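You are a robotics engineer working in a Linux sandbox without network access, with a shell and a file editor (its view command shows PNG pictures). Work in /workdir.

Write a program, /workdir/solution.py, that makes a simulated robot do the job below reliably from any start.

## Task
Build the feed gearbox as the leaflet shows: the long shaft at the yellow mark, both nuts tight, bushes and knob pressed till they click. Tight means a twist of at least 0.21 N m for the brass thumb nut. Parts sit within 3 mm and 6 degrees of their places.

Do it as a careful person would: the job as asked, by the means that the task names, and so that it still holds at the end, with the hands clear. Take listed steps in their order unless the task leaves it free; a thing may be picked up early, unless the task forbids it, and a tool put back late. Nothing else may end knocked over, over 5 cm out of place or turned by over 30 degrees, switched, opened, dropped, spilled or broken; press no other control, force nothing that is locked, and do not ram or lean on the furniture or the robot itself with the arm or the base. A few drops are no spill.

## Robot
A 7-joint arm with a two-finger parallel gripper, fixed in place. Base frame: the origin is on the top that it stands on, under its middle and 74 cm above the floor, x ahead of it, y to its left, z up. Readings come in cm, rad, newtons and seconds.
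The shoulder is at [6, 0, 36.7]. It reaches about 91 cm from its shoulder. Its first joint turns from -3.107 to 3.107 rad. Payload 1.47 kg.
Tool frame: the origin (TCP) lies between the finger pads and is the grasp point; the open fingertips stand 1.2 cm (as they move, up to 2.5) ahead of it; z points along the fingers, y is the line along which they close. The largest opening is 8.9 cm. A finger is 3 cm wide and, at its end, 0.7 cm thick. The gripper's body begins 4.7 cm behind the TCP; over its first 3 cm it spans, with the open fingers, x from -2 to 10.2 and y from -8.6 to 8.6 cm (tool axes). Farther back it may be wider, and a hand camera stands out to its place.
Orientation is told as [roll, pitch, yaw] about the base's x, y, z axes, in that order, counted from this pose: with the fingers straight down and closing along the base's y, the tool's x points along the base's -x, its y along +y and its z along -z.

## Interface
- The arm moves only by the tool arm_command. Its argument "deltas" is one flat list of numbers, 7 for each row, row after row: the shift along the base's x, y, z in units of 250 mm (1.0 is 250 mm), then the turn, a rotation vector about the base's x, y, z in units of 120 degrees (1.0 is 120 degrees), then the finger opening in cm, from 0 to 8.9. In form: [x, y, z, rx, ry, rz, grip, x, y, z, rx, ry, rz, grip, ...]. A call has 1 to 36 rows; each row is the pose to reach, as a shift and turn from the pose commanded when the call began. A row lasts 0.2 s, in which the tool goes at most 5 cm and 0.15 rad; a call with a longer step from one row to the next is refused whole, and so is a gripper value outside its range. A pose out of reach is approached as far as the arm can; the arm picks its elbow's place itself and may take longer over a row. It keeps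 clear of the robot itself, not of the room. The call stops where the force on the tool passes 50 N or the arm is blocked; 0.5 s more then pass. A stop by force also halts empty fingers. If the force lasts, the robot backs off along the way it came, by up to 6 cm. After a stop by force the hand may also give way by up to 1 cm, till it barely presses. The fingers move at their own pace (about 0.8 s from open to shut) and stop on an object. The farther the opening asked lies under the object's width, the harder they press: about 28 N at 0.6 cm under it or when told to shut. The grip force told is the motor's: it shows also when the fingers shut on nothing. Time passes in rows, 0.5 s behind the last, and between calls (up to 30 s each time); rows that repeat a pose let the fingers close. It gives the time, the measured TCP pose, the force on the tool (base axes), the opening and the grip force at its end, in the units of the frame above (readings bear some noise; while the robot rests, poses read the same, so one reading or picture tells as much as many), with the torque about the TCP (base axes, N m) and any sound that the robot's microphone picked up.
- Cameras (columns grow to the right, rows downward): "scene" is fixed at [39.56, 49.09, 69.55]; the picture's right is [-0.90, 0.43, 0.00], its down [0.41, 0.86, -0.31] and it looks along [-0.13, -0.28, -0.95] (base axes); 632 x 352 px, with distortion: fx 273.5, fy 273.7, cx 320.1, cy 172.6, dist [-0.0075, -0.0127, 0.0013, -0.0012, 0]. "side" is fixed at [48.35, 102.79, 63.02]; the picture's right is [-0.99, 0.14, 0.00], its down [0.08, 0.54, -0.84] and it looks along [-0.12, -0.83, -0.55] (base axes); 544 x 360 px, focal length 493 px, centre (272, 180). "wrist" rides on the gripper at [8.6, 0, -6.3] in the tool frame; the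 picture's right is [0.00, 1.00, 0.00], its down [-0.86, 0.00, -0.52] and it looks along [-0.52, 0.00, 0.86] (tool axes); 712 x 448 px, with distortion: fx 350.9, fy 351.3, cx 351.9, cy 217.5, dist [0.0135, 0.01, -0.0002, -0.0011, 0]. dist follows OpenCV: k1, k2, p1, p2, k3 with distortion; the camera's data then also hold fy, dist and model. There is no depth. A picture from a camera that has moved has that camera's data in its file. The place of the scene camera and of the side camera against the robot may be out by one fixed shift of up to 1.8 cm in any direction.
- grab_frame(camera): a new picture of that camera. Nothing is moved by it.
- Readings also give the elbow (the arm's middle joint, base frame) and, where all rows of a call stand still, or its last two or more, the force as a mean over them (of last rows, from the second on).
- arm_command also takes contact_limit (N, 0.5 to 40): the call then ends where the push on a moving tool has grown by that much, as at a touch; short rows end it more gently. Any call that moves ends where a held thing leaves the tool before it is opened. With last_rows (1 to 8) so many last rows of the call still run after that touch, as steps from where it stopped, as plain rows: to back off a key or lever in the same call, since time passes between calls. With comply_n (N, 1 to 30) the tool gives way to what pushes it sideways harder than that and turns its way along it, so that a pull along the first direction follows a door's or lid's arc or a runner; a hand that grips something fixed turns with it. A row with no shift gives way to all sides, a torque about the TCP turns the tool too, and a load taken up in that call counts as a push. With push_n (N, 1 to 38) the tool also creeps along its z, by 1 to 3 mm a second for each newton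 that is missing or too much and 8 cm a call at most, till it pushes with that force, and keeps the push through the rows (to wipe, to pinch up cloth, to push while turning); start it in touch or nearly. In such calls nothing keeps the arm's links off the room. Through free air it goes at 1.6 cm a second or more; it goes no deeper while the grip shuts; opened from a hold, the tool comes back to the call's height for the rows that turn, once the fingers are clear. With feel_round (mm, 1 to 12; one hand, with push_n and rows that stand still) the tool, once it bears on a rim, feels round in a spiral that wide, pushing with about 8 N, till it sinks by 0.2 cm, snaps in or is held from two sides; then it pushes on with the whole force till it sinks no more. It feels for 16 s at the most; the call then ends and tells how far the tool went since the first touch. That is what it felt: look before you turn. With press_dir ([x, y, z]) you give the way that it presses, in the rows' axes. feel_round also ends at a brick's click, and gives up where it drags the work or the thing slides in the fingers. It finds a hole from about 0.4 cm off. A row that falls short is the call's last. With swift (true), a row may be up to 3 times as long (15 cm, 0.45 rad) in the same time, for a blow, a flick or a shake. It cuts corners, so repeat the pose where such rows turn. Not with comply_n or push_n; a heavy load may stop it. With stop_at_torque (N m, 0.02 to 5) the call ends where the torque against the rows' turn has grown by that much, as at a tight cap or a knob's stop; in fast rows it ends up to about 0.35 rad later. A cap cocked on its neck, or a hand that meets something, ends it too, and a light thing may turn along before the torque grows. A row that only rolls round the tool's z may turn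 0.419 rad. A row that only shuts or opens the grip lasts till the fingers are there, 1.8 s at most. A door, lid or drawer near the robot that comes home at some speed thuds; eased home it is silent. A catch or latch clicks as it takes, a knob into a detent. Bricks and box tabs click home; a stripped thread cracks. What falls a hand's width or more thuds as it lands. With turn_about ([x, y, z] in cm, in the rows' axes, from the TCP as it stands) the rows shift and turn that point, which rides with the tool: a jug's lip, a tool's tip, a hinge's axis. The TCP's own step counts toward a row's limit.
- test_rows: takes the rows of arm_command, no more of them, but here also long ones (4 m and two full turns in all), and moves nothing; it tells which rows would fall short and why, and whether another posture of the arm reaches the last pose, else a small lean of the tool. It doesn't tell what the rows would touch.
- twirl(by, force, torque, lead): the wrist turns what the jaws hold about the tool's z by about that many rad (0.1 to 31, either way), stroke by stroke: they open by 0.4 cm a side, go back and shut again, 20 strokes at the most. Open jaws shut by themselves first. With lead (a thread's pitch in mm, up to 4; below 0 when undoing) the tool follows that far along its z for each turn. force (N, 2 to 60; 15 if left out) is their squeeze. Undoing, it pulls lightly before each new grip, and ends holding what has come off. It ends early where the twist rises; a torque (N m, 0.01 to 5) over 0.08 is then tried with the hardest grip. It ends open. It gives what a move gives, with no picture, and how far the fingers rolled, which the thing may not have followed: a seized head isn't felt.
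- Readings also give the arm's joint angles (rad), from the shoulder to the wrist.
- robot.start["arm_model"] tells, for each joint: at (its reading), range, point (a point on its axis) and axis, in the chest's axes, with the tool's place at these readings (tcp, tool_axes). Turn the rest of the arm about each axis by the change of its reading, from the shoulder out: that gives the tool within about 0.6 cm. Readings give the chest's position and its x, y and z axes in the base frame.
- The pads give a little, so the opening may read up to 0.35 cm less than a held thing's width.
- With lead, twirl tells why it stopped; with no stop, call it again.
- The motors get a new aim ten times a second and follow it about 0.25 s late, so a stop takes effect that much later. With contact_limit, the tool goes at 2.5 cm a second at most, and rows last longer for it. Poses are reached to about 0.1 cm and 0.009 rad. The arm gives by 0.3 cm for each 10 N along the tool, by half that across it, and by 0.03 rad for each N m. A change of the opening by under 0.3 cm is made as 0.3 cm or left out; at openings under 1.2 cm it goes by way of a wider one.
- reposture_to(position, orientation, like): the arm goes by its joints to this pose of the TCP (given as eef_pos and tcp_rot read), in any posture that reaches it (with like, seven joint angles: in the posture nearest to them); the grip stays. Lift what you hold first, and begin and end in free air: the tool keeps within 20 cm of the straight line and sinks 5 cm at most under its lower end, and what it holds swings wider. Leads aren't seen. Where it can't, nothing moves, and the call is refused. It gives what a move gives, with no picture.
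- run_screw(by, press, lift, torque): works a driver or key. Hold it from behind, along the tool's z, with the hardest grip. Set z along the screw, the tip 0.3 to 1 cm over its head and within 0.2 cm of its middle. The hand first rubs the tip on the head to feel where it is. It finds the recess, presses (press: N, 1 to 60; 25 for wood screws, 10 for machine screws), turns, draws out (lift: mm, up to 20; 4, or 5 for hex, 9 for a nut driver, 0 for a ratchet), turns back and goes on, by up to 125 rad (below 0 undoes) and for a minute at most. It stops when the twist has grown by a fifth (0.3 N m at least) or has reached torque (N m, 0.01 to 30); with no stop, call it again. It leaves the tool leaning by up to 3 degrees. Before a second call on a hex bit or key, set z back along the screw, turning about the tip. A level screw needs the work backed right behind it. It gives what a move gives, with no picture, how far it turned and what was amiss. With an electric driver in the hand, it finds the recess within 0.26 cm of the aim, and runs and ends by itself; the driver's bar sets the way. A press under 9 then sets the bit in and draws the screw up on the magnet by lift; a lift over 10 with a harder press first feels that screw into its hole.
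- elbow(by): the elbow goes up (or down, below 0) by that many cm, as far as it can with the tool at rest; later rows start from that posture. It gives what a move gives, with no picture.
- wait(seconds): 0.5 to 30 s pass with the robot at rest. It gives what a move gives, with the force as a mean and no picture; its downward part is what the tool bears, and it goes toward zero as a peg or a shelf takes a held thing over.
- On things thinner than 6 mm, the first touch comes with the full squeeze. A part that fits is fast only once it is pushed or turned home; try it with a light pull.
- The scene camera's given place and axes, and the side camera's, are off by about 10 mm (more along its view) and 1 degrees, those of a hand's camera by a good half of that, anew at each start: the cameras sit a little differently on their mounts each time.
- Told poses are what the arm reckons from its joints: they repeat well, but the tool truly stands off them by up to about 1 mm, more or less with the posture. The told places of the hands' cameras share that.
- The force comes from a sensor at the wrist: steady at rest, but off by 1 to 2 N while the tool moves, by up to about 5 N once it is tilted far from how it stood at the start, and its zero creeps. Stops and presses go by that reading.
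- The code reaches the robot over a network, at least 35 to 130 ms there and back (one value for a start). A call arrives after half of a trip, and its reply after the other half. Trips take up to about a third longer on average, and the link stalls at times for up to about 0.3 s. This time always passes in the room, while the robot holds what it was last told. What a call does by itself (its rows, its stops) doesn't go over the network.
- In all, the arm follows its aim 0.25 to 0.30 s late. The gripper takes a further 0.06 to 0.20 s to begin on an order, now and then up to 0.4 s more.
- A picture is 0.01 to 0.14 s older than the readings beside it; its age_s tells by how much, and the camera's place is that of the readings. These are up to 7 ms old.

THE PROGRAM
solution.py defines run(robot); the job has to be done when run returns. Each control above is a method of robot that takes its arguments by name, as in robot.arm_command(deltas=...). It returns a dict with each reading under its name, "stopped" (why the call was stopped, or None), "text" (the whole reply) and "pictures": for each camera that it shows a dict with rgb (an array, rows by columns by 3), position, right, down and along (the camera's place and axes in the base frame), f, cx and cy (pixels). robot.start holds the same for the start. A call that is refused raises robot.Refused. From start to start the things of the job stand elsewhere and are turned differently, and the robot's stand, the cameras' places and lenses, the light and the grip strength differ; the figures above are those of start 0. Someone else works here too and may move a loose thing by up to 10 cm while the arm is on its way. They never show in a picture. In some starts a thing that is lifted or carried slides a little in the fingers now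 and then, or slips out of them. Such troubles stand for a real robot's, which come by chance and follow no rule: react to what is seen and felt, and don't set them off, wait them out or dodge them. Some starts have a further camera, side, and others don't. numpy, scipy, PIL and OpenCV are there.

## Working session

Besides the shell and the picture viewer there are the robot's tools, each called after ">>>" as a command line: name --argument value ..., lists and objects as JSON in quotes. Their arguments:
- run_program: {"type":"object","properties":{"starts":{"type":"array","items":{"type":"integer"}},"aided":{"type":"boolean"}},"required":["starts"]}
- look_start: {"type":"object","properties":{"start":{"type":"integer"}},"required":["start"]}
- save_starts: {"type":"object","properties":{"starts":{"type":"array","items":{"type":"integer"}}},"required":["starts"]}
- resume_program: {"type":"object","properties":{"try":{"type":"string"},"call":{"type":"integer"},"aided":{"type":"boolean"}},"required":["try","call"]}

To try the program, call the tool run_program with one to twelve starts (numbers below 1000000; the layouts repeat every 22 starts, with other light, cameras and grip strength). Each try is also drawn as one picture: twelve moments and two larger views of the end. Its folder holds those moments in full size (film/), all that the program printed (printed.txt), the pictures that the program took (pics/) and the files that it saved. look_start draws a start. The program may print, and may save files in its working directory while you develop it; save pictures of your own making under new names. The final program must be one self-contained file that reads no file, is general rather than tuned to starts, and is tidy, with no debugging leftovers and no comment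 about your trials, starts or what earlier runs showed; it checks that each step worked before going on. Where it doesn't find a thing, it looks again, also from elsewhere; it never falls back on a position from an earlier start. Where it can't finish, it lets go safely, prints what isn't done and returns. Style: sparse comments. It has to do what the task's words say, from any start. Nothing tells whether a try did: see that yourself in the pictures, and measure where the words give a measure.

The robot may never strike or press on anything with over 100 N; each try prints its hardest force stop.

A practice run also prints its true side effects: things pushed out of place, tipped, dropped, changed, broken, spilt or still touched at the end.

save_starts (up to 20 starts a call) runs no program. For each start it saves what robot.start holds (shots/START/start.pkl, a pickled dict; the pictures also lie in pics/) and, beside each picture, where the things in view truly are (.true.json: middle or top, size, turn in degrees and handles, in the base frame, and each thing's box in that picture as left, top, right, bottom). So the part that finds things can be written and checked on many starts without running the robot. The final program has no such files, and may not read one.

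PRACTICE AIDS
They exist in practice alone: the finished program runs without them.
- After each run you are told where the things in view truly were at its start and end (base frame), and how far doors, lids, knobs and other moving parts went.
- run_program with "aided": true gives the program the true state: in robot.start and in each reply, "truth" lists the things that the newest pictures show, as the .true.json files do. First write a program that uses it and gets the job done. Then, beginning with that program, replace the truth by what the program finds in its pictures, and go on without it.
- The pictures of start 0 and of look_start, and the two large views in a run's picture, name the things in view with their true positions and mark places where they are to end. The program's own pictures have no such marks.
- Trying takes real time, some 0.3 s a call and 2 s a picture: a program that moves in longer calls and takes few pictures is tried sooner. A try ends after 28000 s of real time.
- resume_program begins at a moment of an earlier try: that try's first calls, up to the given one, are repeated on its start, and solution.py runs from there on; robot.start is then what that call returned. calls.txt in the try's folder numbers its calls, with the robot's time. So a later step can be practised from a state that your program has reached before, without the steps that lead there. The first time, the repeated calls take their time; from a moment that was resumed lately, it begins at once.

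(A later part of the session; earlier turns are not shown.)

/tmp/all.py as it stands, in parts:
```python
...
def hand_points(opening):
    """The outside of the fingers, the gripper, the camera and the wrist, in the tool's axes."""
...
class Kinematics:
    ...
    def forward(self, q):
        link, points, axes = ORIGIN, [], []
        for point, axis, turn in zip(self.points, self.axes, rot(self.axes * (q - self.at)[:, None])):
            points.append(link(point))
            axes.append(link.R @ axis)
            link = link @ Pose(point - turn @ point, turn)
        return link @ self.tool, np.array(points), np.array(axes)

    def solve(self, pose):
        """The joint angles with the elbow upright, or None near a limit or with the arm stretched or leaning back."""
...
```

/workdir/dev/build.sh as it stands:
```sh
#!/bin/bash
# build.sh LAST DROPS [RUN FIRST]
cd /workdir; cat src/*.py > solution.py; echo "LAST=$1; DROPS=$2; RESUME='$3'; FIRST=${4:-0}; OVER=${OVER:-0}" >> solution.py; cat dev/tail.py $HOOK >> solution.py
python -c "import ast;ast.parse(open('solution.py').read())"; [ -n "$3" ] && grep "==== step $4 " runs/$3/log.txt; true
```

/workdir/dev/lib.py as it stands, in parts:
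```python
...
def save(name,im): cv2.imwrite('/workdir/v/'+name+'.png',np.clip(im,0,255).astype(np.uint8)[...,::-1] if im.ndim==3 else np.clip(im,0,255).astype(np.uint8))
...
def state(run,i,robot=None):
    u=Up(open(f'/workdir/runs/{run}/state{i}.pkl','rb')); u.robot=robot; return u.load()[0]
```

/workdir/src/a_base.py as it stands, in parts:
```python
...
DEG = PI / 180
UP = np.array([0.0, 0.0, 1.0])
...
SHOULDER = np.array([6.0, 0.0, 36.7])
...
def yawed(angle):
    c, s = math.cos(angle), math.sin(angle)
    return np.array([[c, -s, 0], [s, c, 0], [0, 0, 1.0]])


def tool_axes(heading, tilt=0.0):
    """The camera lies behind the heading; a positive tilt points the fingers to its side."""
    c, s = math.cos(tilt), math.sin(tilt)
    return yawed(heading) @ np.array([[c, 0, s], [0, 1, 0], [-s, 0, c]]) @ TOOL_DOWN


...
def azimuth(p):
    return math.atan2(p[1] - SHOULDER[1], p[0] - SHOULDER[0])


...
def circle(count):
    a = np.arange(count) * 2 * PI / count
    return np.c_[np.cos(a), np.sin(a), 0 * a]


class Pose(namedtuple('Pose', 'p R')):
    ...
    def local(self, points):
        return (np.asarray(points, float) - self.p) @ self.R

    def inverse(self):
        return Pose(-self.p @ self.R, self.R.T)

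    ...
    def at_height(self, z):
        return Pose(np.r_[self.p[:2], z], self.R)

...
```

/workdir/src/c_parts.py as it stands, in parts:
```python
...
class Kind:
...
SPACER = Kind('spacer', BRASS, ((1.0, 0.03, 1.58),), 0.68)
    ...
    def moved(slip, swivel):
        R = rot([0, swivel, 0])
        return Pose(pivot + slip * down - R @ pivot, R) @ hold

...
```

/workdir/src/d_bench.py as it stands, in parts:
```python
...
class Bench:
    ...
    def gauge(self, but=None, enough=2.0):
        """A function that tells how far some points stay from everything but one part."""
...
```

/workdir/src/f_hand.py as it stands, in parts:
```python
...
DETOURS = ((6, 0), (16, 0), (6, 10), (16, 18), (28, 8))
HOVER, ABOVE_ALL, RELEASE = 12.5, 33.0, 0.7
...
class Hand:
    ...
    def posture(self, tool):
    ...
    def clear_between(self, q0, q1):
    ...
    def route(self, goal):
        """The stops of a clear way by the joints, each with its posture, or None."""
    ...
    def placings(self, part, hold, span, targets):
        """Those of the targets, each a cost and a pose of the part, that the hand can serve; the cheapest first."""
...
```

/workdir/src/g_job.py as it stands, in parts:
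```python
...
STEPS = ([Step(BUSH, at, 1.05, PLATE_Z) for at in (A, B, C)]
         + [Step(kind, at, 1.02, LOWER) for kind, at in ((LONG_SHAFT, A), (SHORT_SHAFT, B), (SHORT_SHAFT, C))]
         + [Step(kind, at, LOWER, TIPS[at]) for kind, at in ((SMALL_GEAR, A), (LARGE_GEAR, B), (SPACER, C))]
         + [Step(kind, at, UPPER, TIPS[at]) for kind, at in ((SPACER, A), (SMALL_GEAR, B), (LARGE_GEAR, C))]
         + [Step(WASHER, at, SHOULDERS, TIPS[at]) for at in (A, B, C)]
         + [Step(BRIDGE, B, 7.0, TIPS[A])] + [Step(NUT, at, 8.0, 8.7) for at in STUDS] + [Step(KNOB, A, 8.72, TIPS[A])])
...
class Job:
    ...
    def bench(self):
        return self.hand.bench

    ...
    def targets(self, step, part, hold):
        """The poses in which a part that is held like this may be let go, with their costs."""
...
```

>>> run_program --starts '[98,100,102,103,104,105]'

```text
start 98: the program ran to its end; ended at 1314 s after 568 calls; force stops 0; side effects: none; picture: runs/031_start98/film.png
truly, at the start (base frame, cm): long gear shaft middle [62.2, 33.2, 5.1], turned -135.0 degrees; shaft washer middle [32.5, 3.5, 2.1], turned -135.0 degrees; short gear shaft middle [65.6, 36.6, 4.0], turned -135.0 degrees; shaft washer middle [28.6, -0.4, 2.1], turned -135.0 degrees; short gear shaft middle [58.8, 29.8, 4.0], turned -135.0 degrees; shaft washer middle [24.7, -4.2, 2.1], turned -135.0 degrees; small gear middle [20.2, 19.6, 0.8], turned -127.0 degrees; large gear middle [18.8, 5.6, 0.8], turned -116.0 degrees; small gear middle [51.2, 24.9, 0.8], turned -81.0 degrees; large gear middle [29.4, 8.8, 0.8], turned 37.0 degrees; gear spacer middle [38.1, 46.4, 0.8], turned -117.0 degrees; gear spacer middle [31.9, 23.8, 0.8], turned -26.0 degrees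; gear bridge middle [32.2, 30.1, 0.5], turned -135.0 degrees; flanged bush middle [75.7, 43.0, 1.2], turned -34.0 degrees; flanged bush middle [44.0, 36.6, 1.2], turned 29.0 degrees; flanged bush middle [53.5, 39.5, 1.2], turned -104.0 degrees
truly, at the end (base frame, cm): long gear shaft middle [42.8, 25.1, 5.5], turned -120.0 degrees; shaft washer middle [42.8, 25.1, 6.7], turned 174.0 degrees; short gear shaft middle [37.1, 19.4, 4.4], turned -121.0 degrees; shaft washer middle [39.9, 22.3, 6.7], turned -86.0 degrees; short gear shaft middle [39.9, 22.3, 4.4], turned -122.0 degrees; shaft washer middle [37.1, 19.4, 6.7], turned -76.0 degrees; small gear middle [39.9, 22.3, 5.7], turned -122.0 degrees; large gear middle [37.1, 19.4, 5.7], turned -61.0 degrees; small gear middle [42.8, 25.1, 4.1], turned 0.0 degrees; large gear middle [39.9, 22.3, 4.1], turned 117.0 degrees; gear spacer middle [42.8, 25.1, 5.7], turned -146.0 degrees; gear spacer middle [37.1, 19.5, 4.1], turned -112.0 degrees; gear bridge middle [39.9, 22.3, 7.5], turned -135.0 degrees; flanged bush middle [37.1, 19.4, 2.2], turned -39.0 degrees; flanged bush middle [42.8, 25.1, 2.2], turned 19.0 degrees; flanged bush middle [40.0, 22.3, 2.2], turned -114.0 degrees
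The gearbox is built.

start 100: the program ran to its end; ended at 1549 s after 718 calls; force stops 0; side effects: none; picture: runs/031_start100/film.png
truly, at the start (base frame, cm): long gear shaft middle [72.4, -15.5, 5.1], turned 180.0 degrees; shaft washer middle [30.4, -15.5, 2.1], turned 180.0 degrees; short gear shaft middle [77.2, -15.5, 4.1], turned 180.0 degrees; shaft washer middle [24.9, -15.5, 2.1], turned 180.0 degrees; short gear shaft middle [67.6, -15.5, 4.1], turned 180.0 degrees; shaft washer middle [19.4, -15.5, 2.1], turned 180.0 degrees; small gear middle [33.8, 2.2, 0.8], turned -165.0 degrees; large gear middle [18.6, 2.5, 0.8], turned 163.0 degrees; small gear middle [70.0, -9.1, 0.8], turned -131.0 degrees; large gear middle [29.9, -5.6, 0.8], turned -168.0 degrees; gear spacer middle [65.1, 9.1, 0.8], turned -121.0 degrees; gear spacer middle [44.9, 11.7, 0.8], turned 5.0 degrees; gear bridge middle [49.4, 1.4, 0.5], turned 172.0 degrees; flanged bush middle [82.3, 0.0, 1.2], turned -69.0 degrees; flanged bush middle [74.4, 4.8, 1.2], turned 75.0 degrees; flanged bush middle [63.7, -3.3, 1.2], turned -135.0 degrees
truly, at the end (base frame, cm): long gear shaft middle [52.9, -7.5, 5.5], turned -165.0 degrees; shaft washer middle [52.9, -7.5, 6.7], turned -166.0 degrees; short gear shaft middle [44.9, -7.5, 4.5], turned -166.0 degrees; shaft washer middle [48.9, -7.5, 6.7], turned -157.0 degrees; short gear shaft middle [48.9, -7.5, 4.5], turned -168.0 degrees; shaft washer middle [44.9, -7.5, 6.7], turned -145.0 degrees; small gear middle [52.9, -7.5, 4.1], turned -165.0 degrees; large gear middle [44.9, -7.5, 5.7], turned 74.0 degrees; small gear middle [48.9, -7.5, 5.7], turned -166.0 degrees; large gear middle [48.9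, -7.5, 4.1], turned -108.0 degrees; gear spacer middle [52.9, -7.5, 5.7], turned -146.0 degrees; gear spacer middle [44.9, -7.6, 4.1], turned -15.0 degrees; gear bridge middle [48.9, -7.5, 7.5], turned 180.0 degrees; flanged bush middle [44.9, -7.5, 2.2], turned -83.0 degrees; flanged bush middle [48.9, -7.5, 2.2], turned 60.0 degrees; flanged bush middle [52.9, -7.5, 2.2], turned -150.0 degrees
Trying the large gear again, as the large gear is stuck.
Trying the large gear again, as the large gear is stuck.
The gearbox is built.

start 102: the program ran to its end; ended at 1711 s after 817 calls; force stops 0; side effects: none; picture: runs/031_start102/film.png
truly, at the start (base frame, cm): long gear shaft middle [62.2, 33.2, 5.1], turned -135.0 degrees; shaft washer middle [32.5, 3.5, 2.1], turned -135.0 degrees; short gear shaft middle [65.6, 36.6, 4.0], turned -135.0 degrees; shaft washer middle [28.6, -0.3, 2.1], turned -135.0 degrees; short gear shaft middle [58.8, 29.9, 4.0], turned -135.0 degrees; shaft washer middle [24.7, -4.2, 2.1], turned -135.0 degrees; small gear middle [22.5, 17.1, 0.8], turned -134.0 degrees; large gear middle [17.0, 2.9, 0.8], turned -109.0 degrees; small gear middle [44.1, 35.8, 0.8], turned -149.0 degrees; large gear middle [24.9, 8.2, 0.8], turned -174.0 degrees; gear spacer middle [21.2, 28.9, 0.8], turned -57.0 degrees; gear spacer middle [32.0, -9.1, 0.8], turned 103.0 degrees; gear bridge middle [35.1, 37.4, 0.5], turned 58.0 degrees; flanged bush middle [63.2, 55.3, 1.2], turned 130.0 degrees; flanged bush middle [53.2, 42.5, 1.2], turned -85.0 degrees; flanged bush middle [49.0, 24.2, 1.2], turned 76.0 degrees
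truly, at the end (base frame, cm): long gear shaft middle [42.8, 25.1, 5.5], turned -118.0 degrees; shaft washer middle [42.8, 25.1, 6.7], turned -165.0 degrees; short gear shaft middle [37.1, 19.5, 4.4], turned -120.0 degrees; shaft washer middle [40.0, 22.3, 6.7], turned -104.0 degrees; short gear shaft middle [39.9, 22.3, 4.4], turned -117.0 degrees; shaft washer middle [37.1, 19.5, 6.7], turned -93.0 degrees; small gear middle [39.9, 22.3, 5.7], turned 123.0 degrees; large gear middle [37.1, 19.4, 5.7], turned -119.0 degrees; small gear middle [42.8, 25.1, 4.1], turned 121.0 degrees; large gear middle [39.9, 22.3, 4.1], turned -117.0 degrees; gear spacer middle [37.1, 19.4, 4.1], turned -73.0 degrees; gear spacer middle [42.8, 25.1, 5.7], turned 177.0 degrees; gear bridge middle [39.9, 22.2, 7.5], turned 45.0 degrees; flanged bush middle [37.1, 19.5, 2.2], turned 44.0 degrees; flanged bush middle [39.9, 22.3, 2.2], turned -94.0 degrees; flanged bush middle [42.8, 25.1, 2.2], turned 146.0 degrees
Trying the thumb nut again, as the thumb nut slipped out of the fingers.
Trying the thumb nut again, as the fingers met something beside the thumb nut.
The gearbox is built.

start 103: the program ran to its end; ended at 834 s after 436 calls; force stops 0; side effects: none; picture: runs/031_start103/film.png
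truly, at the start (base frame, cm): long gear shaft middle [72.4, -15.5, 5.1], turned 180.0 degrees; shaft washer middle [30.4, -15.5, 2.1], turned 180.0 degrees; short gear shaft middle [77.2, -15.5, 4.1], turned 180.0 degrees; shaft washer middle [24.9, -15.5, 2.1], turned 180.0 degrees; short gear shaft middle [67.6, -15.5, 4.1], turned 180.0 degrees; shaft washer middle [19.4, -15.5, 2.1], turned 180.0 degrees; small gear middle [26.5, 0.7, 0.8], turned 170.0 degrees; large gear middle [18.2, -1.8, 0.8], turned -167.0 degrees; small gear middle [72.5, 6.0, 0.8], turned 73.0 degrees; large gear middle [27.7, -8.1, 0.8], turned -175.0 degrees; gear spacer middle [67.3, 1.8, 0.8], turned -5.0 degrees; gear spacer middle [17.7, -23.5, 0.8], turned 134.0 degrees; gear bridge middle [47.8, 6.5, 0.5], turned -33.0 degrees; flanged bush middle [79.9, -10.4, 1.2], turned -43.0 degrees; flanged bush middle [75.0, -6.7, 1.2], turned 59.0 degrees; flanged bush middle [62.3, -17.9, 1.2], turned -147.0 degrees
truly, at the end (base frame, cm): long gear shaft middle [52.9, -7.5, 5.5], turned -165.0 degrees; shaft washer middle [30.4, -15.5, 2.1], turned 180.0 degrees; short gear shaft middle [44.8, -7.5, 4.5], turned -164.0 degrees; shaft washer middle [24.9, -15.5, 2.1], turned 180.0 degrees; short gear shaft middle [48.9, -7.5, 4.5], turned -166.0 degrees; shaft washer middle [19.4, -15.5, 2.1], turned 180.0 degrees; small gear middle [52.9, -7.5, 4.1], turned 136.0 degrees; large gear middle [18.2, -1.8, 0.8], turned -167.0 degrees; small gear middle [72.5, 6.0, 0.8], turned 73.0 degrees; large gear middle [48.9, -7.6, 4.1], turned -108.0 degrees; gear spacer middle [44.8, -7.6, 4.1], turned -5.0 degrees; gear spacer middle [17.7, -23.5, 0.8], turned 134.0 degrees; gear bridge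 middle [47.8, 6.5, 0.5], turned -33.0 degrees; flanged bush middle [44.9, -7.5, 2.2], turned -86.0 degrees; flanged bush middle [48.9, -7.5, 2.2], turned -17.0 degrees; flanged bush middle [52.9, -7.5, 2.2], turned -151.0 degrees
Trying the bush again, as the bush is not where it was.
Trying the spacer again, as there is no room to put the spacer down.
Trying the spacer again, as there is no room to put the spacer down.
Trying the spacer again, as there is no room to put the spacer down.
Trying the spacer again, as there is no room to put the spacer down.
Trying the spacer again, as there is no room to put the spacer down.
Trying the spacer again, as there is no room to put the spacer down.
Trying the spacer again, as there is no room to put the spacer down.
Trying the spacer again, as there is no room to put the spacer down.
Trying the spacer again, as there is no room to put the spacer down.
Trying the spacer again, as there is no room to put the spacer down.
Trying the spacer again, as there is no room to put the spacer down.
Trying the spacer again, as there is no room to put the spacer down.
Trying the spacer again, as there is no room to put the spacer down.
Trying the spacer again, as there is no room to put the spacer down.
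Trying the spacer again, as there is no room to put the spacer down.
Trying the spacer again, as there is no room to put the spacer down.
Stopped, as the spacer could not be fitted. Not fitted: 1 x spacer, 1 x small gear, 1 x large gear, 3 x washer, 1 x bridge, 2 x thumb nut, 1 x knob

start 104: the program ran to its end; ended at 1419 s after 627 calls; force stops 0; side effects: none; picture: runs/031_start104/film.png
truly, at the start (base frame, cm): long gear shaft middle [72.5, -15.5, 5.1], turned 180.0 degrees; shaft washer middle [30.5, -15.5, 2.1], turned 180.0 degrees; short gear shaft middle [77.3, -15.5, 4.1], turned 180.0 degrees; shaft washer middle [25.0, -15.5, 2.1], turned 180.0 degrees; short gear shaft middle [67.7, -15.5, 4.1], turned 180.0 degrees; shaft washer middle [19.5, -15.5, 2.1], turned 180.0 degrees; small gear middle [33.8, 11.6, 0.8], turned -151.0 degrees; large gear middle [18.3, -4.7, 0.8], turned 179.0 degrees; small gear middle [70.4, -0.3, 0.8], turned 163.0 degrees; large gear middle [29.6, -6.0, 0.8], turned -61.0 degrees; gear spacer middle [48.3, -14.7, 0.8], turned 85.0 degrees; gear spacer middle [32.3, 1.7, 0.8], turned -164.0 degrees; gear bridge middle [47.2, 0.1, 0.5], turned 172.0 degrees; flanged bush middle [78.3, 4.8, 1.2], turned -96.0 degrees; flanged bush middle [72.9, -19.2, 1.2], turned 167.0 degrees; flanged bush middle [65.4, -8.5, 1.2], turned -158.0 degrees
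truly, at the end (base frame, cm): long gear shaft middle [53.0, -7.5, 5.5], turned -165.0 degrees; shaft washer middle [53.0, -7.5, 6.7], turned -166.0 degrees; short gear shaft middle [45.0, -7.5, 4.5], turned -166.0 degrees; shaft washer middle [49.0, -7.5, 6.7], turned -157.0 degrees; short gear shaft middle [49.0, -7.5, 4.5], turned -168.0 degrees; shaft washer middle [45.0, -7.5, 6.7], turned -135.0 degrees; small gear middle [48.9, -7.5, 5.7], turned -168.0 degrees; large gear middle [45.0, -7.5, 5.7], turned -106.0 degrees; small gear middle [53.0, -7.5, 4.1], turned 135.0 degrees; large gear middle [48.9, -7.5, 4.1], turned -108.0 degrees; gear spacer middle [45.0, -7.5, 4.1], turned 166.0 degrees; gear spacer middle [53.0, -7.5, 5.7], turned 180.0 degrees; gear bridge middle [49.0, -7.5, 7.5], turned 180.0 degrees; flanged bush middle [45.0, -7.5, 2.2], turned -110.0 degrees; flanged bush middle [49.0, -7.5, 2.2], turned -118.0 degrees; flanged bush middle [53.0, -7.5, 2.2], turned -164.0 degrees
The gearbox is built.

start 105: the program ran to its end; ended at 2102 s after 994 calls; force stops 0; side effects: none; picture: runs/031_start105/film.png
truly, at the start (base frame, cm): long gear shaft middle [62.2, 33.2, 5.1], turned -135.0 degrees; shaft washer middle [32.5, 3.5, 2.1], turned -135.0 degrees; short gear shaft middle [65.6, 36.6, 4.0], turned -135.0 degrees; shaft washer middle [28.6, -0.3, 2.1], turned -135.0 degrees; short gear shaft middle [58.8, 29.9, 4.0], turned -135.0 degrees; shaft washer middle [24.7, -4.2, 2.1], turned -135.0 degrees; small gear middle [29.1, 22.0, 0.8], turned -126.0 degrees; large gear middle [21.6, 18.0, 0.8], turned -163.0 degrees; small gear middle [57.0, 34.6, 0.8], turned -124.0 degrees; large gear middle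 [28.6, 9.0, 0.8], turned -166.0 degrees; gear spacer middle [50.6, 33.3, 0.8], turned 118.0 degrees; gear spacer middle [20.0, 0.8, 0.8], turned -6.0 degrees; gear bridge middle [29.5, 37.6, 0.5], turned -152.0 degrees; flanged bush middle [76.4, 41.6, 1.2], turned -105.0 degrees; flanged bush middle [66.3, 30.4, 1.2], turned -128.0 degrees; flanged bush middle [45.3, 43.4, 1.2], turned -41.0 degrees
truly, at the end (base frame, cm): long gear shaft middle [42.8, 25.1, 5.5], turned -84.0 degrees; shaft washer middle [42.7, 25.1, 6.7], turned -166.0 degrees; short gear shaft middle [37.1, 19.4, 4.5], turned -119.0 degrees; shaft washer middle [39.9, 22.3, 6.7], turned -102.0 degrees; short gear shaft middle [40.0, 22.3, 4.4], turned -147.0 degrees; shaft washer middle [37.1, 19.4, 6.7], turned -93.0 degrees; small gear middle [42.7, 25.1, 4.1], turned -25.0 degrees; large gear middle [37.1, 19.4, 5.7], turned -119.0 degrees; small gear middle [40.0, 22.3, 5.7], turned -27.0 degrees; large gear middle [40.0, 22.2, 4.1], turned -27.0 degrees; gear spacer middle [37.1, 19.5, 4.1], turned 123.0 degrees; gear spacer middle [42.8, 25.1, 5.7], turned -69.0 degrees; gear bridge middle [39.9, 22.2, 7.5], turned -135.0 degrees; flanged bush middle [37.1, 19.5, 2.2], turned -108.0 degrees; flanged bush middle [39.9, 22.3, 2.2], turned -68.0 degrees; flanged bush middle [42.8, 25.1, 2.2], turned -61.0 degrees
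Trying the large gear again, as the large gear does not go into its place.
Trying the spacer again, as the arm was stopped on its way.
Trying the spacer again, as the spacer is not where it was.
Trying the large gear again, as the large gear slipped out of the fingers.
Trying the thumb nut again, as the thumb nut did not come tight.
The gearbox is built.
```

View /workdir/runs/031_start103/film.png

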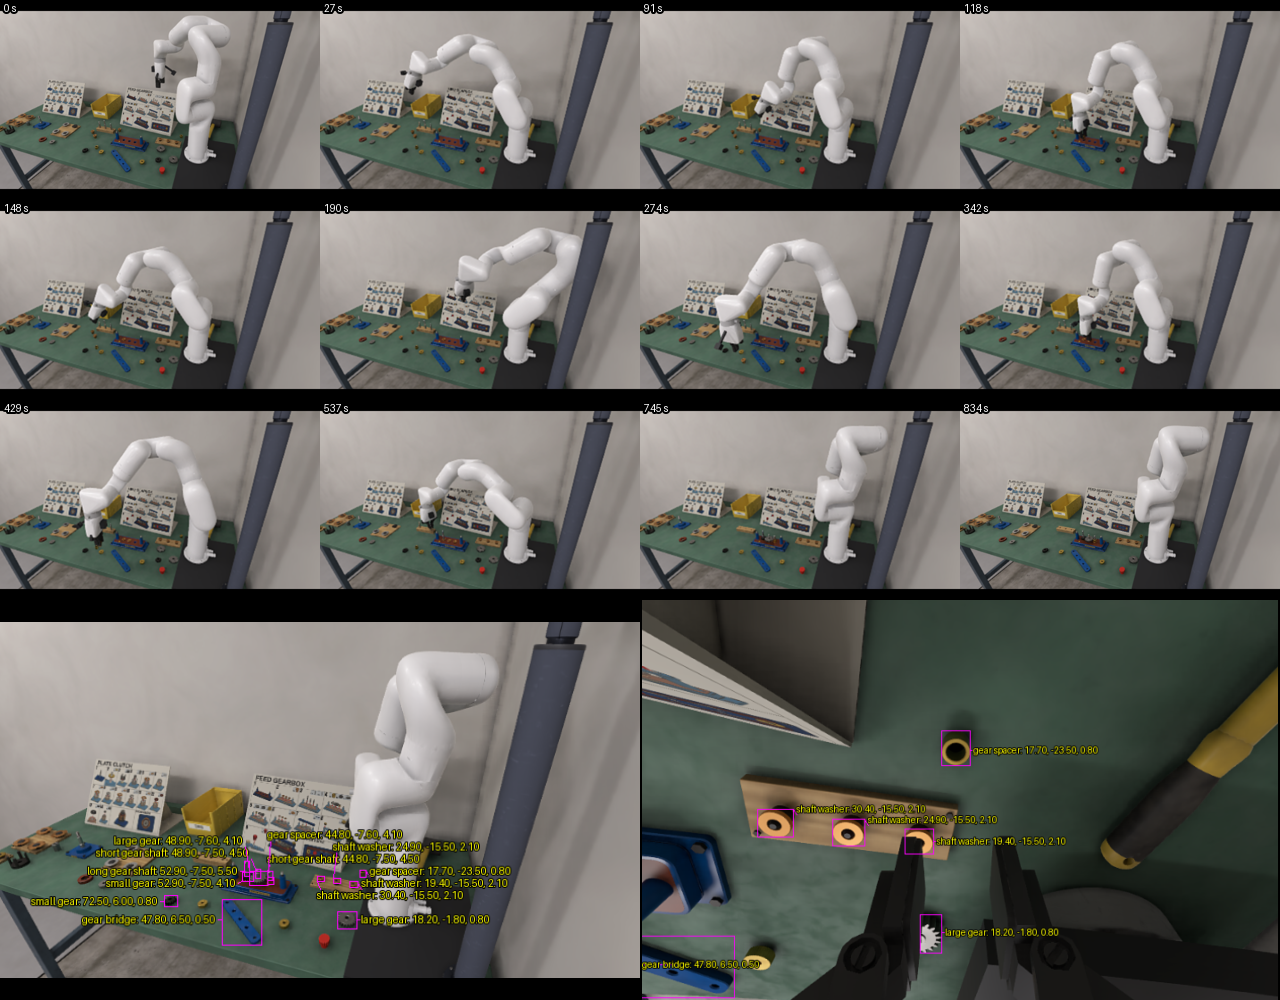

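```bash
cd /workdir; tail -70 runs/031_start103/calls.txt | tr '\n' ';'; ls runs/031_start103/pics | grep png | tail -8; grep -E "====|grasp spacer|parked" runs/023_start59/log.txt | head -40
```

```text
367 673.9 s reposture_to;368 675.0 s arm_command;369 675.1 s grab_frame;370 677.6 s arm_command;371 678.8 s arm_command;372 683.5 s arm_command;373 684.5 s arm_command;374 687.0 s arm_command;375 688.4 s arm_command;376 689.6 s arm_command;377 691.3 s arm_command;378 692.3 s arm_command;379 692.4 s grab_frame;380 694.2 s reposture_to;381 695.3 s arm_command;382 695.4 s grab_frame;383 700.3 s reposture_to;384 702.0 s arm_command;385 706.8 s arm_command;386 707.8 s arm_command;387 707.9 s grab_frame;388 709.0 s arm_command;389 711.2 s arm_command;390 712.8 s arm_command;391 714.6 s arm_command;392 716.5 s arm_command;393 718.5 s reposture_to;394 719.6 s arm_command;395 719.7 s grab_frame;396 722.1 s arm_command;397 728.4 s arm_command;398 730.0 s arm_command;399 731.3 s arm_command;400 732.7 s arm_command;401 733.7 s arm_command;402 733.8 s grab_frame;403 737.2 s reposture_to;404 738.2 s arm_command;405 738.3 s grab_frame;406 740.2 s reposture_to;407 743.6 s reposture_to;408 745.0 s arm_command;409 749.8 s arm_command;410 750.9 s arm_command;411 751.0 s grab_frame;412 752.0 s arm_command;413 754.3 s arm_command;414 756.4 s arm_command;415 758.2 s arm_command;416 760.1 s arm_command;417 765.0 s arm_command;418 768.6 s arm_command;419 772.5 s arm_command;420 775.9 s arm_command;421 779.0 s arm_command;422 782.6 s arm_command;423 785.9 s arm_command;424 789.6 s arm_command;425 793.7 s arm_command;426 797.5 s arm_command;427 801.0 s arm_command;428 804.9 s arm_command;429 808.6 s arm_command;430 812.9 s arm_command;431 817.5 s arm_command;432 821.0 s arm_command;433 829.3 s arm_command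;434 830.7 s arm_command;435 832.0 s arm_command;436 833.8 s arm_command;413_wrist.png
423_wrist.png
426_wrist.png
432_wrist.png
440_wrist.png
447_wrist.png
450_wrist.png
457_wrist.png
==== step 0 bush after call 42 wall 20:10:31
==== step 1 bush after call 71 wall 20:12:18
   parked bush 90.00 15.05
   parked bush 0.00 -36.74
==== step 2 bush after call 251 wall 20:20:37
   parked bush 0.00 15.99
==== step 3 long shaft after call 313 wall 20:23:06
==== step 4 short shaft after call 337 wall 20:24:02
==== step 5 short shaft after call 361 wall 20:24:54
==== step 6 small gear after call 467 wall 20:30:06
==== step 7 large gear after call 493 wall 20:31:24
==== step 8 spacer after call 519 wall 20:32:42
   grasp spacer [67.0, 1.76, 2.9] 180.00 0.00 3.10 1.10 2.00
   grasp spacer [66.33, 0.13, 2.87] 180.00 0.00 3.10 1.10 2.00
==== step 9 spacer after call 600 wall 20:36:16
   grasp spacer [17.67, -23.67, 2.9] 100.00 0.00 3.10 1.23 2.00
   grasp spacer [17.67, -23.67, 2.87] 80.00 0.00 3.10 1.23 2.00
   grasp spacer [16.39, -31.14, 2.87] 80.00 0.00 3.10 1.23 2.00
   grasp spacer [16.39, -31.15, 2.87] -0.00 0.00 3.10 1.23 2.00
   grasp spacer [16.02, -31.01, 2.87] -20.00 0.00 3.10 1.10 2.00
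==== step 10 small gear after call 818 wall 20:45:38
==== step 11 large gear after call 844 wall 20:46:32
   parked large gear 0.00 -23.89
==== step 12 washer after call 931 wall 20:50:59
==== step 13 washer after call 954 wall 20:51:59
==== step 14 washer after call 978 wall 20:53:03
==== step 15 bridge after call 1002 wall 20:54:20
==== step 16 thumb nut after call 1026 wall 20:55:14
==== step 17 thumb nut after call 1051 wall 20:58:18
==== step 18 knob after call 1127 wall 21:07:31
==== step 19 end after call 1159 wall 21:09:07
```

```bash
cd /workdir; dev/build.sh 12 0
```

```text
(no output)
```

>>> run_program --starts '[103,100]'

```text
start 103: the program ran to its end; ended at 699 s after 351 calls; force stops 0; side effects: none; picture: runs/032_start103/film.png
truly, at the start (base frame, cm): long gear shaft middle [72.4, -15.5, 5.1], turned 180.0 degrees; shaft washer middle [30.4, -15.5, 2.1], turned 180.0 degrees; short gear shaft middle [77.2, -15.5, 4.1], turned 180.0 degrees; shaft washer middle [24.9, -15.5, 2.1], turned 180.0 degrees; short gear shaft middle [67.6, -15.5, 4.1], turned 180.0 degrees; shaft washer middle [19.4, -15.5, 2.1], turned 180.0 degrees; small gear middle [26.5, 0.7, 0.8], turned 170.0 degrees; large gear middle [18.2, -1.8, 0.8], turned -167.0 degrees; small gear middle [72.5, 6.0, 0.8], turned 73.0 degrees; large gear middle [27.7, -8.1, 0.8], turned -175.0 degrees; gear spacer middle [67.3, 1.8, 0.8], turned -5.0 degrees; gear spacer middle [17.7, -23.5, 0.8], turned 134.0 degrees; gear bridge middle [47.8, 6.5, 0.5], turned -33.0 degrees; flanged bush middle [79.9, -10.4, 1.2], turned -43.0 degrees; flanged bush middle [75.0, -6.7, 1.2], turned 59.0 degrees; flanged bush middle [62.3, -17.9, 1.2], turned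 -147.0 degrees
truly, at the end (base frame, cm): long gear shaft middle [52.9, -7.5, 5.5], turned -165.0 degrees; shaft washer middle [30.4, -15.5, 2.1], turned 180.0 degrees; short gear shaft middle [44.9, -7.5, 4.5], turned -165.0 degrees; shaft washer middle [24.9, -15.5, 2.1], turned 180.0 degrees; short gear shaft middle [48.9, -7.5, 4.5], turned -166.0 degrees; shaft washer middle [19.4, -15.5, 2.1], turned 180.0 degrees; small gear middle [52.8, -7.5, 4.1], turned 135.0 degrees; large gear middle [18.2, -1.8, 0.8], turned -167.0 degrees; small gear middle [72.5, 6.0, 0.8], turned 73.0 degrees; large gear middle [48.9, -7.5, 4.1], turned -108.0 degrees; gear spacer middle [44.8, -7.6, 4.1], turned -5.0 degrees; gear spacer middle [17.8, -23.5, 0.8], turned 134.0 degrees; gear bridge middle [47.8, 6.5, 0.5], turned -33.0 degrees; flanged bush middle [44.9, -7.5, 2.2], turned -86.0 degrees; flanged bush middle [48.9, -7.5, 2.2], turned 54.0 degrees; flanged bush middle [52.9, -7.5, 2.2], turned -152.0 degrees
Trying the spacer again, as there is no room to put the spacer down.
Trying the spacer again, as there is no room to put the spacer down.
Trying the spacer again, as there is no room to put the spacer down.
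Trying the spacer again, as there is no room to put the spacer down.
Trying the spacer again, as there is no room to put the spacer down.
Trying the spacer again, as there is no room to put the spacer down.
Trying the spacer again, as there is no room to put the spacer down.
Trying the spacer again, as there is no room to put the spacer down.
Trying the spacer again, as there is no room to put the spacer down.
Trying the spacer again, as there is no room to put the spacer down.
Trying the spacer again, as there is no room to put the spacer down.
Trying the spacer again, as there is no room to put the spacer down.
Trying the spacer again, as there is no room to put the spacer down.
Trying the spacer again, as there is no room to put the spacer down.
Trying the spacer again, as there is no room to put the spacer down.
Trying the spacer again, as there is no room to put the spacer down.
napshot(i); FUMBLE[:] = [rng] if i in chosen else []; JOB.do(STEPS[i])
                                                           ~~~~~~^^^^^^^^^^
  File "solution.py", line 1920, in do
    raise Trouble(f'the {step.kind.name} could not be fitted')
<run_path>.Trouble: the spacer could not be fitted

cpu 120 MB 355

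start 100: the program ran to its end; ended at 806 s after 428 calls; force stops 0; side effects: none; picture: runs/032_start100/film.png
truly, at the start (base frame, cm): long gear shaft middle [72.4, -15.5, 5.1], turned 180.0 degrees; shaft washer middle [30.4, -15.5, 2.1], turned 180.0 degrees; short gear shaft middle [77.2, -15.5, 4.1], turned 180.0 degrees; shaft washer middle [24.9, -15.5, 2.1], turned 180.0 degrees; short gear shaft middle [67.6, -15.5, 4.1], turned 180.0 degrees; shaft washer middle [19.4, -15.5, 2.1], turned 180.0 degrees; small gear middle [33.8, 2.2, 0.8], turned -165.0 degrees; large gear middle [18.6, 2.5, 0.8], turned 163.0 degrees; small gear middle [70.0, -9.1, 0.8], turned -131.0 degrees; large gear middle [29.9, -5.6, 0.8], turned -168.0 degrees; gear spacer middle [65.1, 9.1, 0.8], turned -121.0 degrees; gear spacer middle [44.9, 11.7, 0.8], turned 5.0 degrees; gear bridge middle [49.4, 1.4, 0.5], turned 172.0 degrees; flanged bush middle [82.3, 0.0, 1.2], turned -69.0 degrees; flanged bush middle [74.4, 4.8, 1.2], turned 75.0 degrees; flanged bush middle [63.7, -3.3, 1.2], turned -135.0 degrees
truly, at the end (base frame, cm): long gear shaft middle [52.9, -7.5, 5.5], turned -165.0 degrees; shaft washer middle [30.4, -15.5, 2.1], turned 180.0 degrees; short gear shaft middle [44.8, -7.5, 4.5], turned -166.0 degrees; shaft washer middle [24.9, -15.5, 2.1], turned 180.0 degrees; short gear shaft middle [48.9, -7.5, 4.5], turned -168.0 degrees; shaft washer middle [19.4, -15.5, 2.1], turned 180.0 degrees; small gear middle [52.9, -7.5, 4.1], turned -165.0 degrees; large gear middle [44.8, -7.5, 5.7], turned 74.0 degrees; small gear middle [48.9, -7.5, 5.7], turned -168.0 degrees; large gear middle [48.9, -7.5, 4.1], turned -108.0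 degrees; gear spacer middle [52.9, -7.5, 5.7], turned -146.0 degrees; gear spacer middle [44.9, -7.5, 4.1], turned -15.0 degrees; gear bridge middle [49.4, 1.4, 0.5], turned 172.0 degrees; flanged bush middle [44.9, -7.5, 2.2], turned -83.0 degrees; flanged bush middle [48.9, -7.5, 2.2], turned 60.0 degrees; flanged bush middle [52.9, -7.5, 2.2], turned -150.0 degrees
done
cpu 119 MB 381
```

```bash
cd /workdir; cp old/final1.py solution.py; awk '/==== step 9 /,0' runs/032_start103/log.txt | cut -c1-200 | head -34; echo; awk '/==== step 11 /,0' runs/032_start100/log.txt | cut -c1-200 | head -30
```

```text
==== step 9 spacer after call 314 wall 03:33:21
#315 repo  t594 p[14.2, -23.31, 15.01] yaw176.4 F[0.0, 0.3, -0.2] Tz-0.02 w2.68 q-1.5 -0.4 -0.1 3.0 0.9 0.6 -2.3 
#316 arm_  t595 p[14.19, -23.3, 15.01] yaw176.7 F[0.3, 0.0, -0.2] Tz0.01 w2.68 q 
#317 look 52
   locate spacer [-0.02, -0.025, 0.0] 0.00 0.78
   grasp spacer [17.76, -23.5, 2.9] 100.00 0.00 3.10 1.23 2.00
#318 repo  t598 p[14.2, -23.27, 21.01] yaw176.9 F[0.1, -0.1, -0.3] Tz0.01 w2.68 q-1.6 -0.7 0.0 3.0 0.7 0.9 -2.0 
#319 repo  t601 p[17.79, -23.48, 15.4] yaw100.0 F[0.1, -0.1, -0.4] Tz0.0 w2.68 q-1.1 -0.3 -0.0 3.0 -0.0 0.5 0.3 
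#320 arm_  t603 p[17.79, -23.48, 15.39] yaw100.0 F[0.0, -0.1, -0.5] Tz-0.01 w3.07 q 
#321 arm_ {'contact_limit': 6} t608 p[17.75, -23.49, 5.34] yaw100.0 F[0.1, -0.1, -0.3] Tz0.01 w3.04 q 
#322 arm_  t608 p[17.75, -23.49, 5.34] yaw100.0 F[0.1, -0.2, -0.3] Tz0.01 w3.04 q 
#323 look 53
   locate spacer [-0.03, 0.03, 0.0] 0.00 0.78
#324 arm_  t610 p[17.75, -23.49, 5.34] yaw100.0 F[0.1, -0.3, -0.4] Tz0.01 w3.04 q 
#325 arm_ {'contact_limit': 4} t612 p[17.75, -23.51, 2.88] yaw100.0 F[0.0, 0.1, -0.4] Tz-0.01 w3.04 q 
#326 arm_  t614 p[17.75, -23.49, 2.88] yaw100.0 F[0.0, -0.1, -0.1] Tz-0.01 w1.95 q 
#327 arm_ {'contact_limit': 14} t616 p[17.78, -23.46, 5.37] yaw100.1 F[-0.3, 0.1, -0.6] Tz-0.01 w1.95 q 
#328 arm_  t618 p[17.74, -23.47, 15.4] yaw100.0 F[0.0, -0.3, -0.7] Tz-0.01 w1.95 q 
   TROUBLE there is no room to put the spacer down
#329 arm_ {'contact_limit': 15} t624 p[17.74, -23.47, 15.39] yaw100.0 F[0.1, -0.2, -0.8] Tz-0.01 w1.95 q 
   TROUBLE there is no room to put the spacer down
#330 arm_ {'contact_limit': 15} t628 p[17.74, -23.47, 15.38] yaw100.0 F[0.0, -0.1, -0.6] Tz-0.01 w1.95 q 
   TROUBLE there is no room to put the spacer down
#331 arm_ {'contact_limit': 15} t632 p[17.74, -23.47, 15.39] yaw100.0 F[0.1, -0.1, -0.7] Tz-0.01 w1.95 q 
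   TROUBLE there is no room to put the spacer down
#332 arm_ {'contact_limit': 15} t636 p[17.74, -23.47, 15.39] yaw100.0 F[0.1, -0.4, -0.7] Tz-0.01 w1.95 q 
   TROUBLE there is no room to put the spacer down
#333 arm_ {'contact_limit': 15} t640 p[17.74, -23.47, 15.38] yaw100.0 F[0.2, -0.4, -0.5] Tz-0.01 w1.95 q 
   TROUBLE there is no room to put the spacer down
#334 arm_ {'contact_limit': 15} t644 p[17.74, -23.47, 15.38] yaw100.0 F[0.1, -0.2, -0.7] Tz-0.01 w1.95 q 
   TROUBLE there is no room to put the spacer down
#335 arm_ {'contact_limit': 15} t647 p[17.74, -23.47, 15.38] yaw100.0 F[0.0, 0.0, -0.6] Tz-0.01 w1.95 q 
   TROUBLE there is no room to put the spacer down
#336 arm_ {'contact_limit': 15} t651 p[17.74, -23.47, 15.39] yaw100.0 F[0.0, -0.1, -0.7] Tz-0.01 w1.95 q 

==== step 11 large gear after call 362 wall 03:35:25
#363 repo  t673 p[27.24, 4.25, 19.29] yaw-168.5 F[-0.6, 0.1, 0.5] Tz0.01 w4.07 q0.2 -0.6 0.0 3.0 0.0 0.9 -0.0 
#364 arm_  t674 p[27.29, 4.24, 19.3] yaw-168.6 F[-0.3, 0.0, 0.5] Tz0.01 w4.07 q 
#365 look 60
   locate large gear [0.04, 0.01, 0.0] -0.28 0.51
   grasp large gear [18.98, 2.6, 2.91] -170.02 -24.00 6.50 0.79 5.40
#366 repo  t691 p[19.02, 2.57, 15.42] yaw-170.0 F[-0.1, 0.0, 0.6] Tz0.01 w4.07 q0.2 -0.5 0.0 3.0 0.0 1.0 0.0 
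#367 arm_  t692 p[19.06, 2.67, 15.4] yaw-170.0 F[0.0, -0.2, 0.4] Tz0.0 w6.49 q 
#368 arm_ {'contact_limit': 6} t698 p[19.02, 2.62, 4.9] yaw-170.0 F[-0.3, -0.4, 0.2] Tz0.0 w6.49 q 
#369 arm_  t698 p[19.0, 2.62, 4.9] yaw-170.0 F[-0.3, -0.5, 0.3] Tz0.0 w6.49 q 
#370 look 61
   locate large gear [-0.135, -0.085, 0.0] 0.14 0.44
#371 arm_  t700 p[18.97, 2.51, 4.89] yaw-170.0 F[-0.3, -0.1, 0.3] Tz0.0 w6.49 q 
#372 arm_ {'contact_limit': 4} t702 p[18.91, 2.56, 2.93] yaw-170.0 F[-0.3, -0.1, 0.7] Tz0.0 w6.49 q 
#373 arm_  t704 p[18.89, 2.56, 2.92] yaw-170.1 F[-0.4, 0.0, 0.7] Tz0.01 w5.41 q 
#374 arm_ {'contact_limit': 14} t705 p[18.92, 2.56, 4.85] yaw-170.0 F[0.1, -0.3, -1.3] Tz-0.01 w5.41 q 
#375 arm_  t707 p[18.85, 2.58, 15.45] yaw-170.0 F[-0.2, -0.2, -1.5] Tz-0.01 w5.41 q 
#376 repo  t710 p[49.21, 9.49, 15.43] yaw-167.7 F[-0.3, 0.2, -1.5] Tz0.02 w5.41 q0.2 0.5 0.0 1.9 -0.0 1.2 0.0 
#377 arm_ {'contact_limit': 8} t716 p[49.2, 9.52, 3.92] yaw-167.6 F[-0.1, 0.0, -1.1] Tz0.01 w5.41 q 
#378 arm_ {'contact_limit': 3} t718 p[49.22, 9.49, 2.94] yaw-167.7 F[-0.2, 0.0, -1.5] Tz0.02 w5.41 q stopped in row 8: TOUCH
   sink 0.00 0.02 [-0.02, 16.97]
   parked large gear 0.00 -24.01
#379 arm_  t719 p[49.22, 9.5, 2.9] yaw-167.6 F[0.1, 0.1, 0.2] Tz0.02 w6.16 q 
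#380 arm_  t720 p[49.22, 9.51, 4.45] yaw-167.6 F[0.1, -0.2, 0.1] Tz-0.01 w6.16 q 
#381 arm_  t722 p[49.18, 9.56, 15.0] yaw-167.6 F[-0.2, -0.1, 0.6] Tz0.0 w6.16 q 
#382 arm_  t724 p[49.2, 9.55, 14.98] yaw-167.6 F[-0.4, -0.1, 0.9] Tz0.0 w0.0 q 
#383 repo  t727 p[43.92, 8.43, 19.74] yaw-167.2 F[-0.7, 0.0, 0.2] Tz-0.01 w0.0 q0.2 -0.1 0.0 3.0 -0.0 -0.4 0.0 
#384 repo  t728 p[43.87, 8.4, 13.65] yaw-167.2 F[-0.8, -0.1, 0.1] Tz0.0 w0.0 q0.2 0.3 0.0 2.9 0.0 -0.7 -0.0 
#385 arm_  t729 p[43.88, 8.4, 13.69] yaw-167.2 F[-0.7, -0.2, 0.1] Tz0.01 w0.0 q 
#386 look 62
```

```bash
cd /workdir; cat > dev/r3.py <<'EOF'
exec(open('/workdir/dev/lib.py').read())
J=state('032_start103',9); hand,arm,bench=J.hand,J.arm,J.bench
part=[p for p in bench.parts if p.kind is SPACER and not p.fitted][0]
tool=Pose(np.array([17.74,-23.47,15.4]),tool_axes(100*DEG)); q=arm.kinematics.solve(tool); print(q.round(2))
arm.aim=tool; arm.state.update({'joint angles':q.tolist(),'gripper_width':1.95})
hand.held=part; hand.span=2.0; hand.hold=tool.at_height(2.9).inverse()@part.pose
g=bench.gauge(part); pts=hand_points(2.0)
print('gauge here',g(tool(pts)))
inward=-yawed(azimuth(tool.p))[:,0]
for up,back in DETOURS+((10,-10),(6,-6),(16,-10),(0,-8)):
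    d=tool.moved(up*UP+back*inward); qq=hand.posture(d)
    print(up,back,None if qq is None else qq.round(2),g(d(pts)),qq is not None and hand.clear_between(q,qq), arm.kinematics.solve(d) is not None)
step=STEPS[9]
for i,(c,t) in enumerate(hand.placings(part,hand.hold,2.0,J.targets(step,part,hand.hold))):
    goal=t.at_height(HOVER)@hand.hold.inverse(); q1=hand.posture(goal)
    if i<3:
        tools=[arm.kinematics.forward(q+(q1-q)*s)[0] for s in np.linspace(0,1,12)]
        print(goal.p.round(1),[(t.p.round(0).tolist(),round(g(t(pts)),1)) for t in tools])
    print(i,hand.route(goal) is not None,end='; ')
h=(bench.room<0).sum(2); 
im=cv2.applyColorMap(np.uint8(h.T[::-1]*7),cv2.COLORMAP_JET)[...,::-1]; im=np.ascontiguousarray(cv2.resize(im,None,fx=10,fy=10,interpolation=0))
for p in (tool.p,SHOULDER,bench.housing.p):
    x,y,_=bench.housing.local(p); cv2.circle(im,(int((x+50.5)*10),int((36.5-y)*10)),6,(255,255,255),-1)
save('show',im); print(bench.board)
EOF
python dev/r3.py
```

```text
[-1.1  -0.34  0.    2.97  0.    0.52  0.29]
gauge here 1.539491710603639
6 0 [-1.1  -0.57  0.    2.91  0.    0.81  0.29] 2.0 False True
16 0 None 2.0 False False
6 10 None 2.0 False False
16 18 None -4.600000000000001 False False
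28 8 None 2.0 False False
10 -10 [-1.1  -0.26  0.    2.53  0.    0.87  0.29] -0.8000000000000003 False True
6 -6 [-1.1  -0.32  0.    2.72  0.    0.74  0.29] -0.8000000000000002 False True
16 -10 [-1.1  -0.35  0.    2.43  0.    1.06  0.29] 2.0 False True
0 -8 [-1.1  -0.07  0.    2.7  -0.    0.51  0.29] -0.8000000000000002 False True
[52.9 -7.5 15.4] [([18.0, -23.0, 15.0], np.float64(1.5)), ([21.0, -24.0, 16.0], np.float64(-0.8)), ([24.0, -24.0, 16.0], np.float64(-0.8)), ([27.0, -24.0, 17.0], np.float64(-0.5)), ([31.0, -24.0, 17.0], np.float64(0.7)), ([34.0, -23.0, 17.0], np.float64(2.0)), ([38.0, -21.0, 17.0], np.float64(2.0)), ([41.0, -19.0, 17.0], np.float64(2.0)), ([44.0, -17.0, 17.0], np.float64(2.0)), ([48.0, -14.0, 16.0], np.float64(2.0)), ([50.0, -11.0, 16.0], np.float64(2.0)), ([53.0, -8.0, 15.0], np.float64(2.0))]
0 False; [52.9 -7.5 15.4] [([18.0, -23.0, 15.0], np.float64(1.5)), ([21.0, -24.0, 16.0], np.float64(-0.8)), ([24.0, -24.0, 16.0], np.float64(-0.8)), ([27.0, -24.0, 17.0], np.float64(-0.7)), ([31.0, -24.0, 17.0], np.float64(0.3)), ([34.0, -23.0, 17.0], np.float64(1.9)), ([38.0, -21.0, 17.0], np.float64(2.0)), ([41.0, -19.0, 17.0], np.float64(2.0)), ([44.0, -17.0, 17.0], np.float64(2.0)), ([47.0, -14.0, 16.0], np.float64(2.0)), ([50.0, -11.0, 16.0], np.float64(2.0)), ([53.0, -8.0, 15.0], np.float64(2.0))]
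1 False; [53.  -7.5 15.4] [([18.0, -23.0, 15.0], np.float64(1.5)), ([21.0, -24.0, 16.0], np.float64(-0.8)), ([24.0, -24.0, 16.0], np.float64(-0.8)), ([27.0, -24.0, 17.0], np.float64(-0.1)), ([31.0, -24.0, 17.0], np.float64(1.2)), ([34.0, -23.0, 17.0], np.float64(2.0)), ([38.0, -21.0, 17.0], np.float64(2.0)), ([41.0, -19.0, 17.0], np.float64(2.0)), ([44.0, -17.0, 17.0], np.float64(2.0)), ([48.0, -14.0, 16.0], np.float64(2.0)), ([50.0, -11.0, 16.0], np.float64(2.0)), ([53.0, -8.0, 15.0], np.float64(2.0))]
2 False; 3 False; 4 False; 5 False; 6 False; 7 False; 8 False; 9 False; 10 False; 11 False; 12 False; 13 False; 14 False; 15 False; 16 False; 17 False; 18 False; 19 False; 20 False; (Pose(p=array([ 46.03091618, -23.64040456,   0.        ]), R=array([[-0.99615117, -0.08765187,  0.        ],
       [ 0.08765187, -0.99615117,  0.        ],
       [ 0.        ,  0.        ,  1.        ]])), array([-20.1068034,  20.0897437]), np.float64(0.5182959041204502))
```

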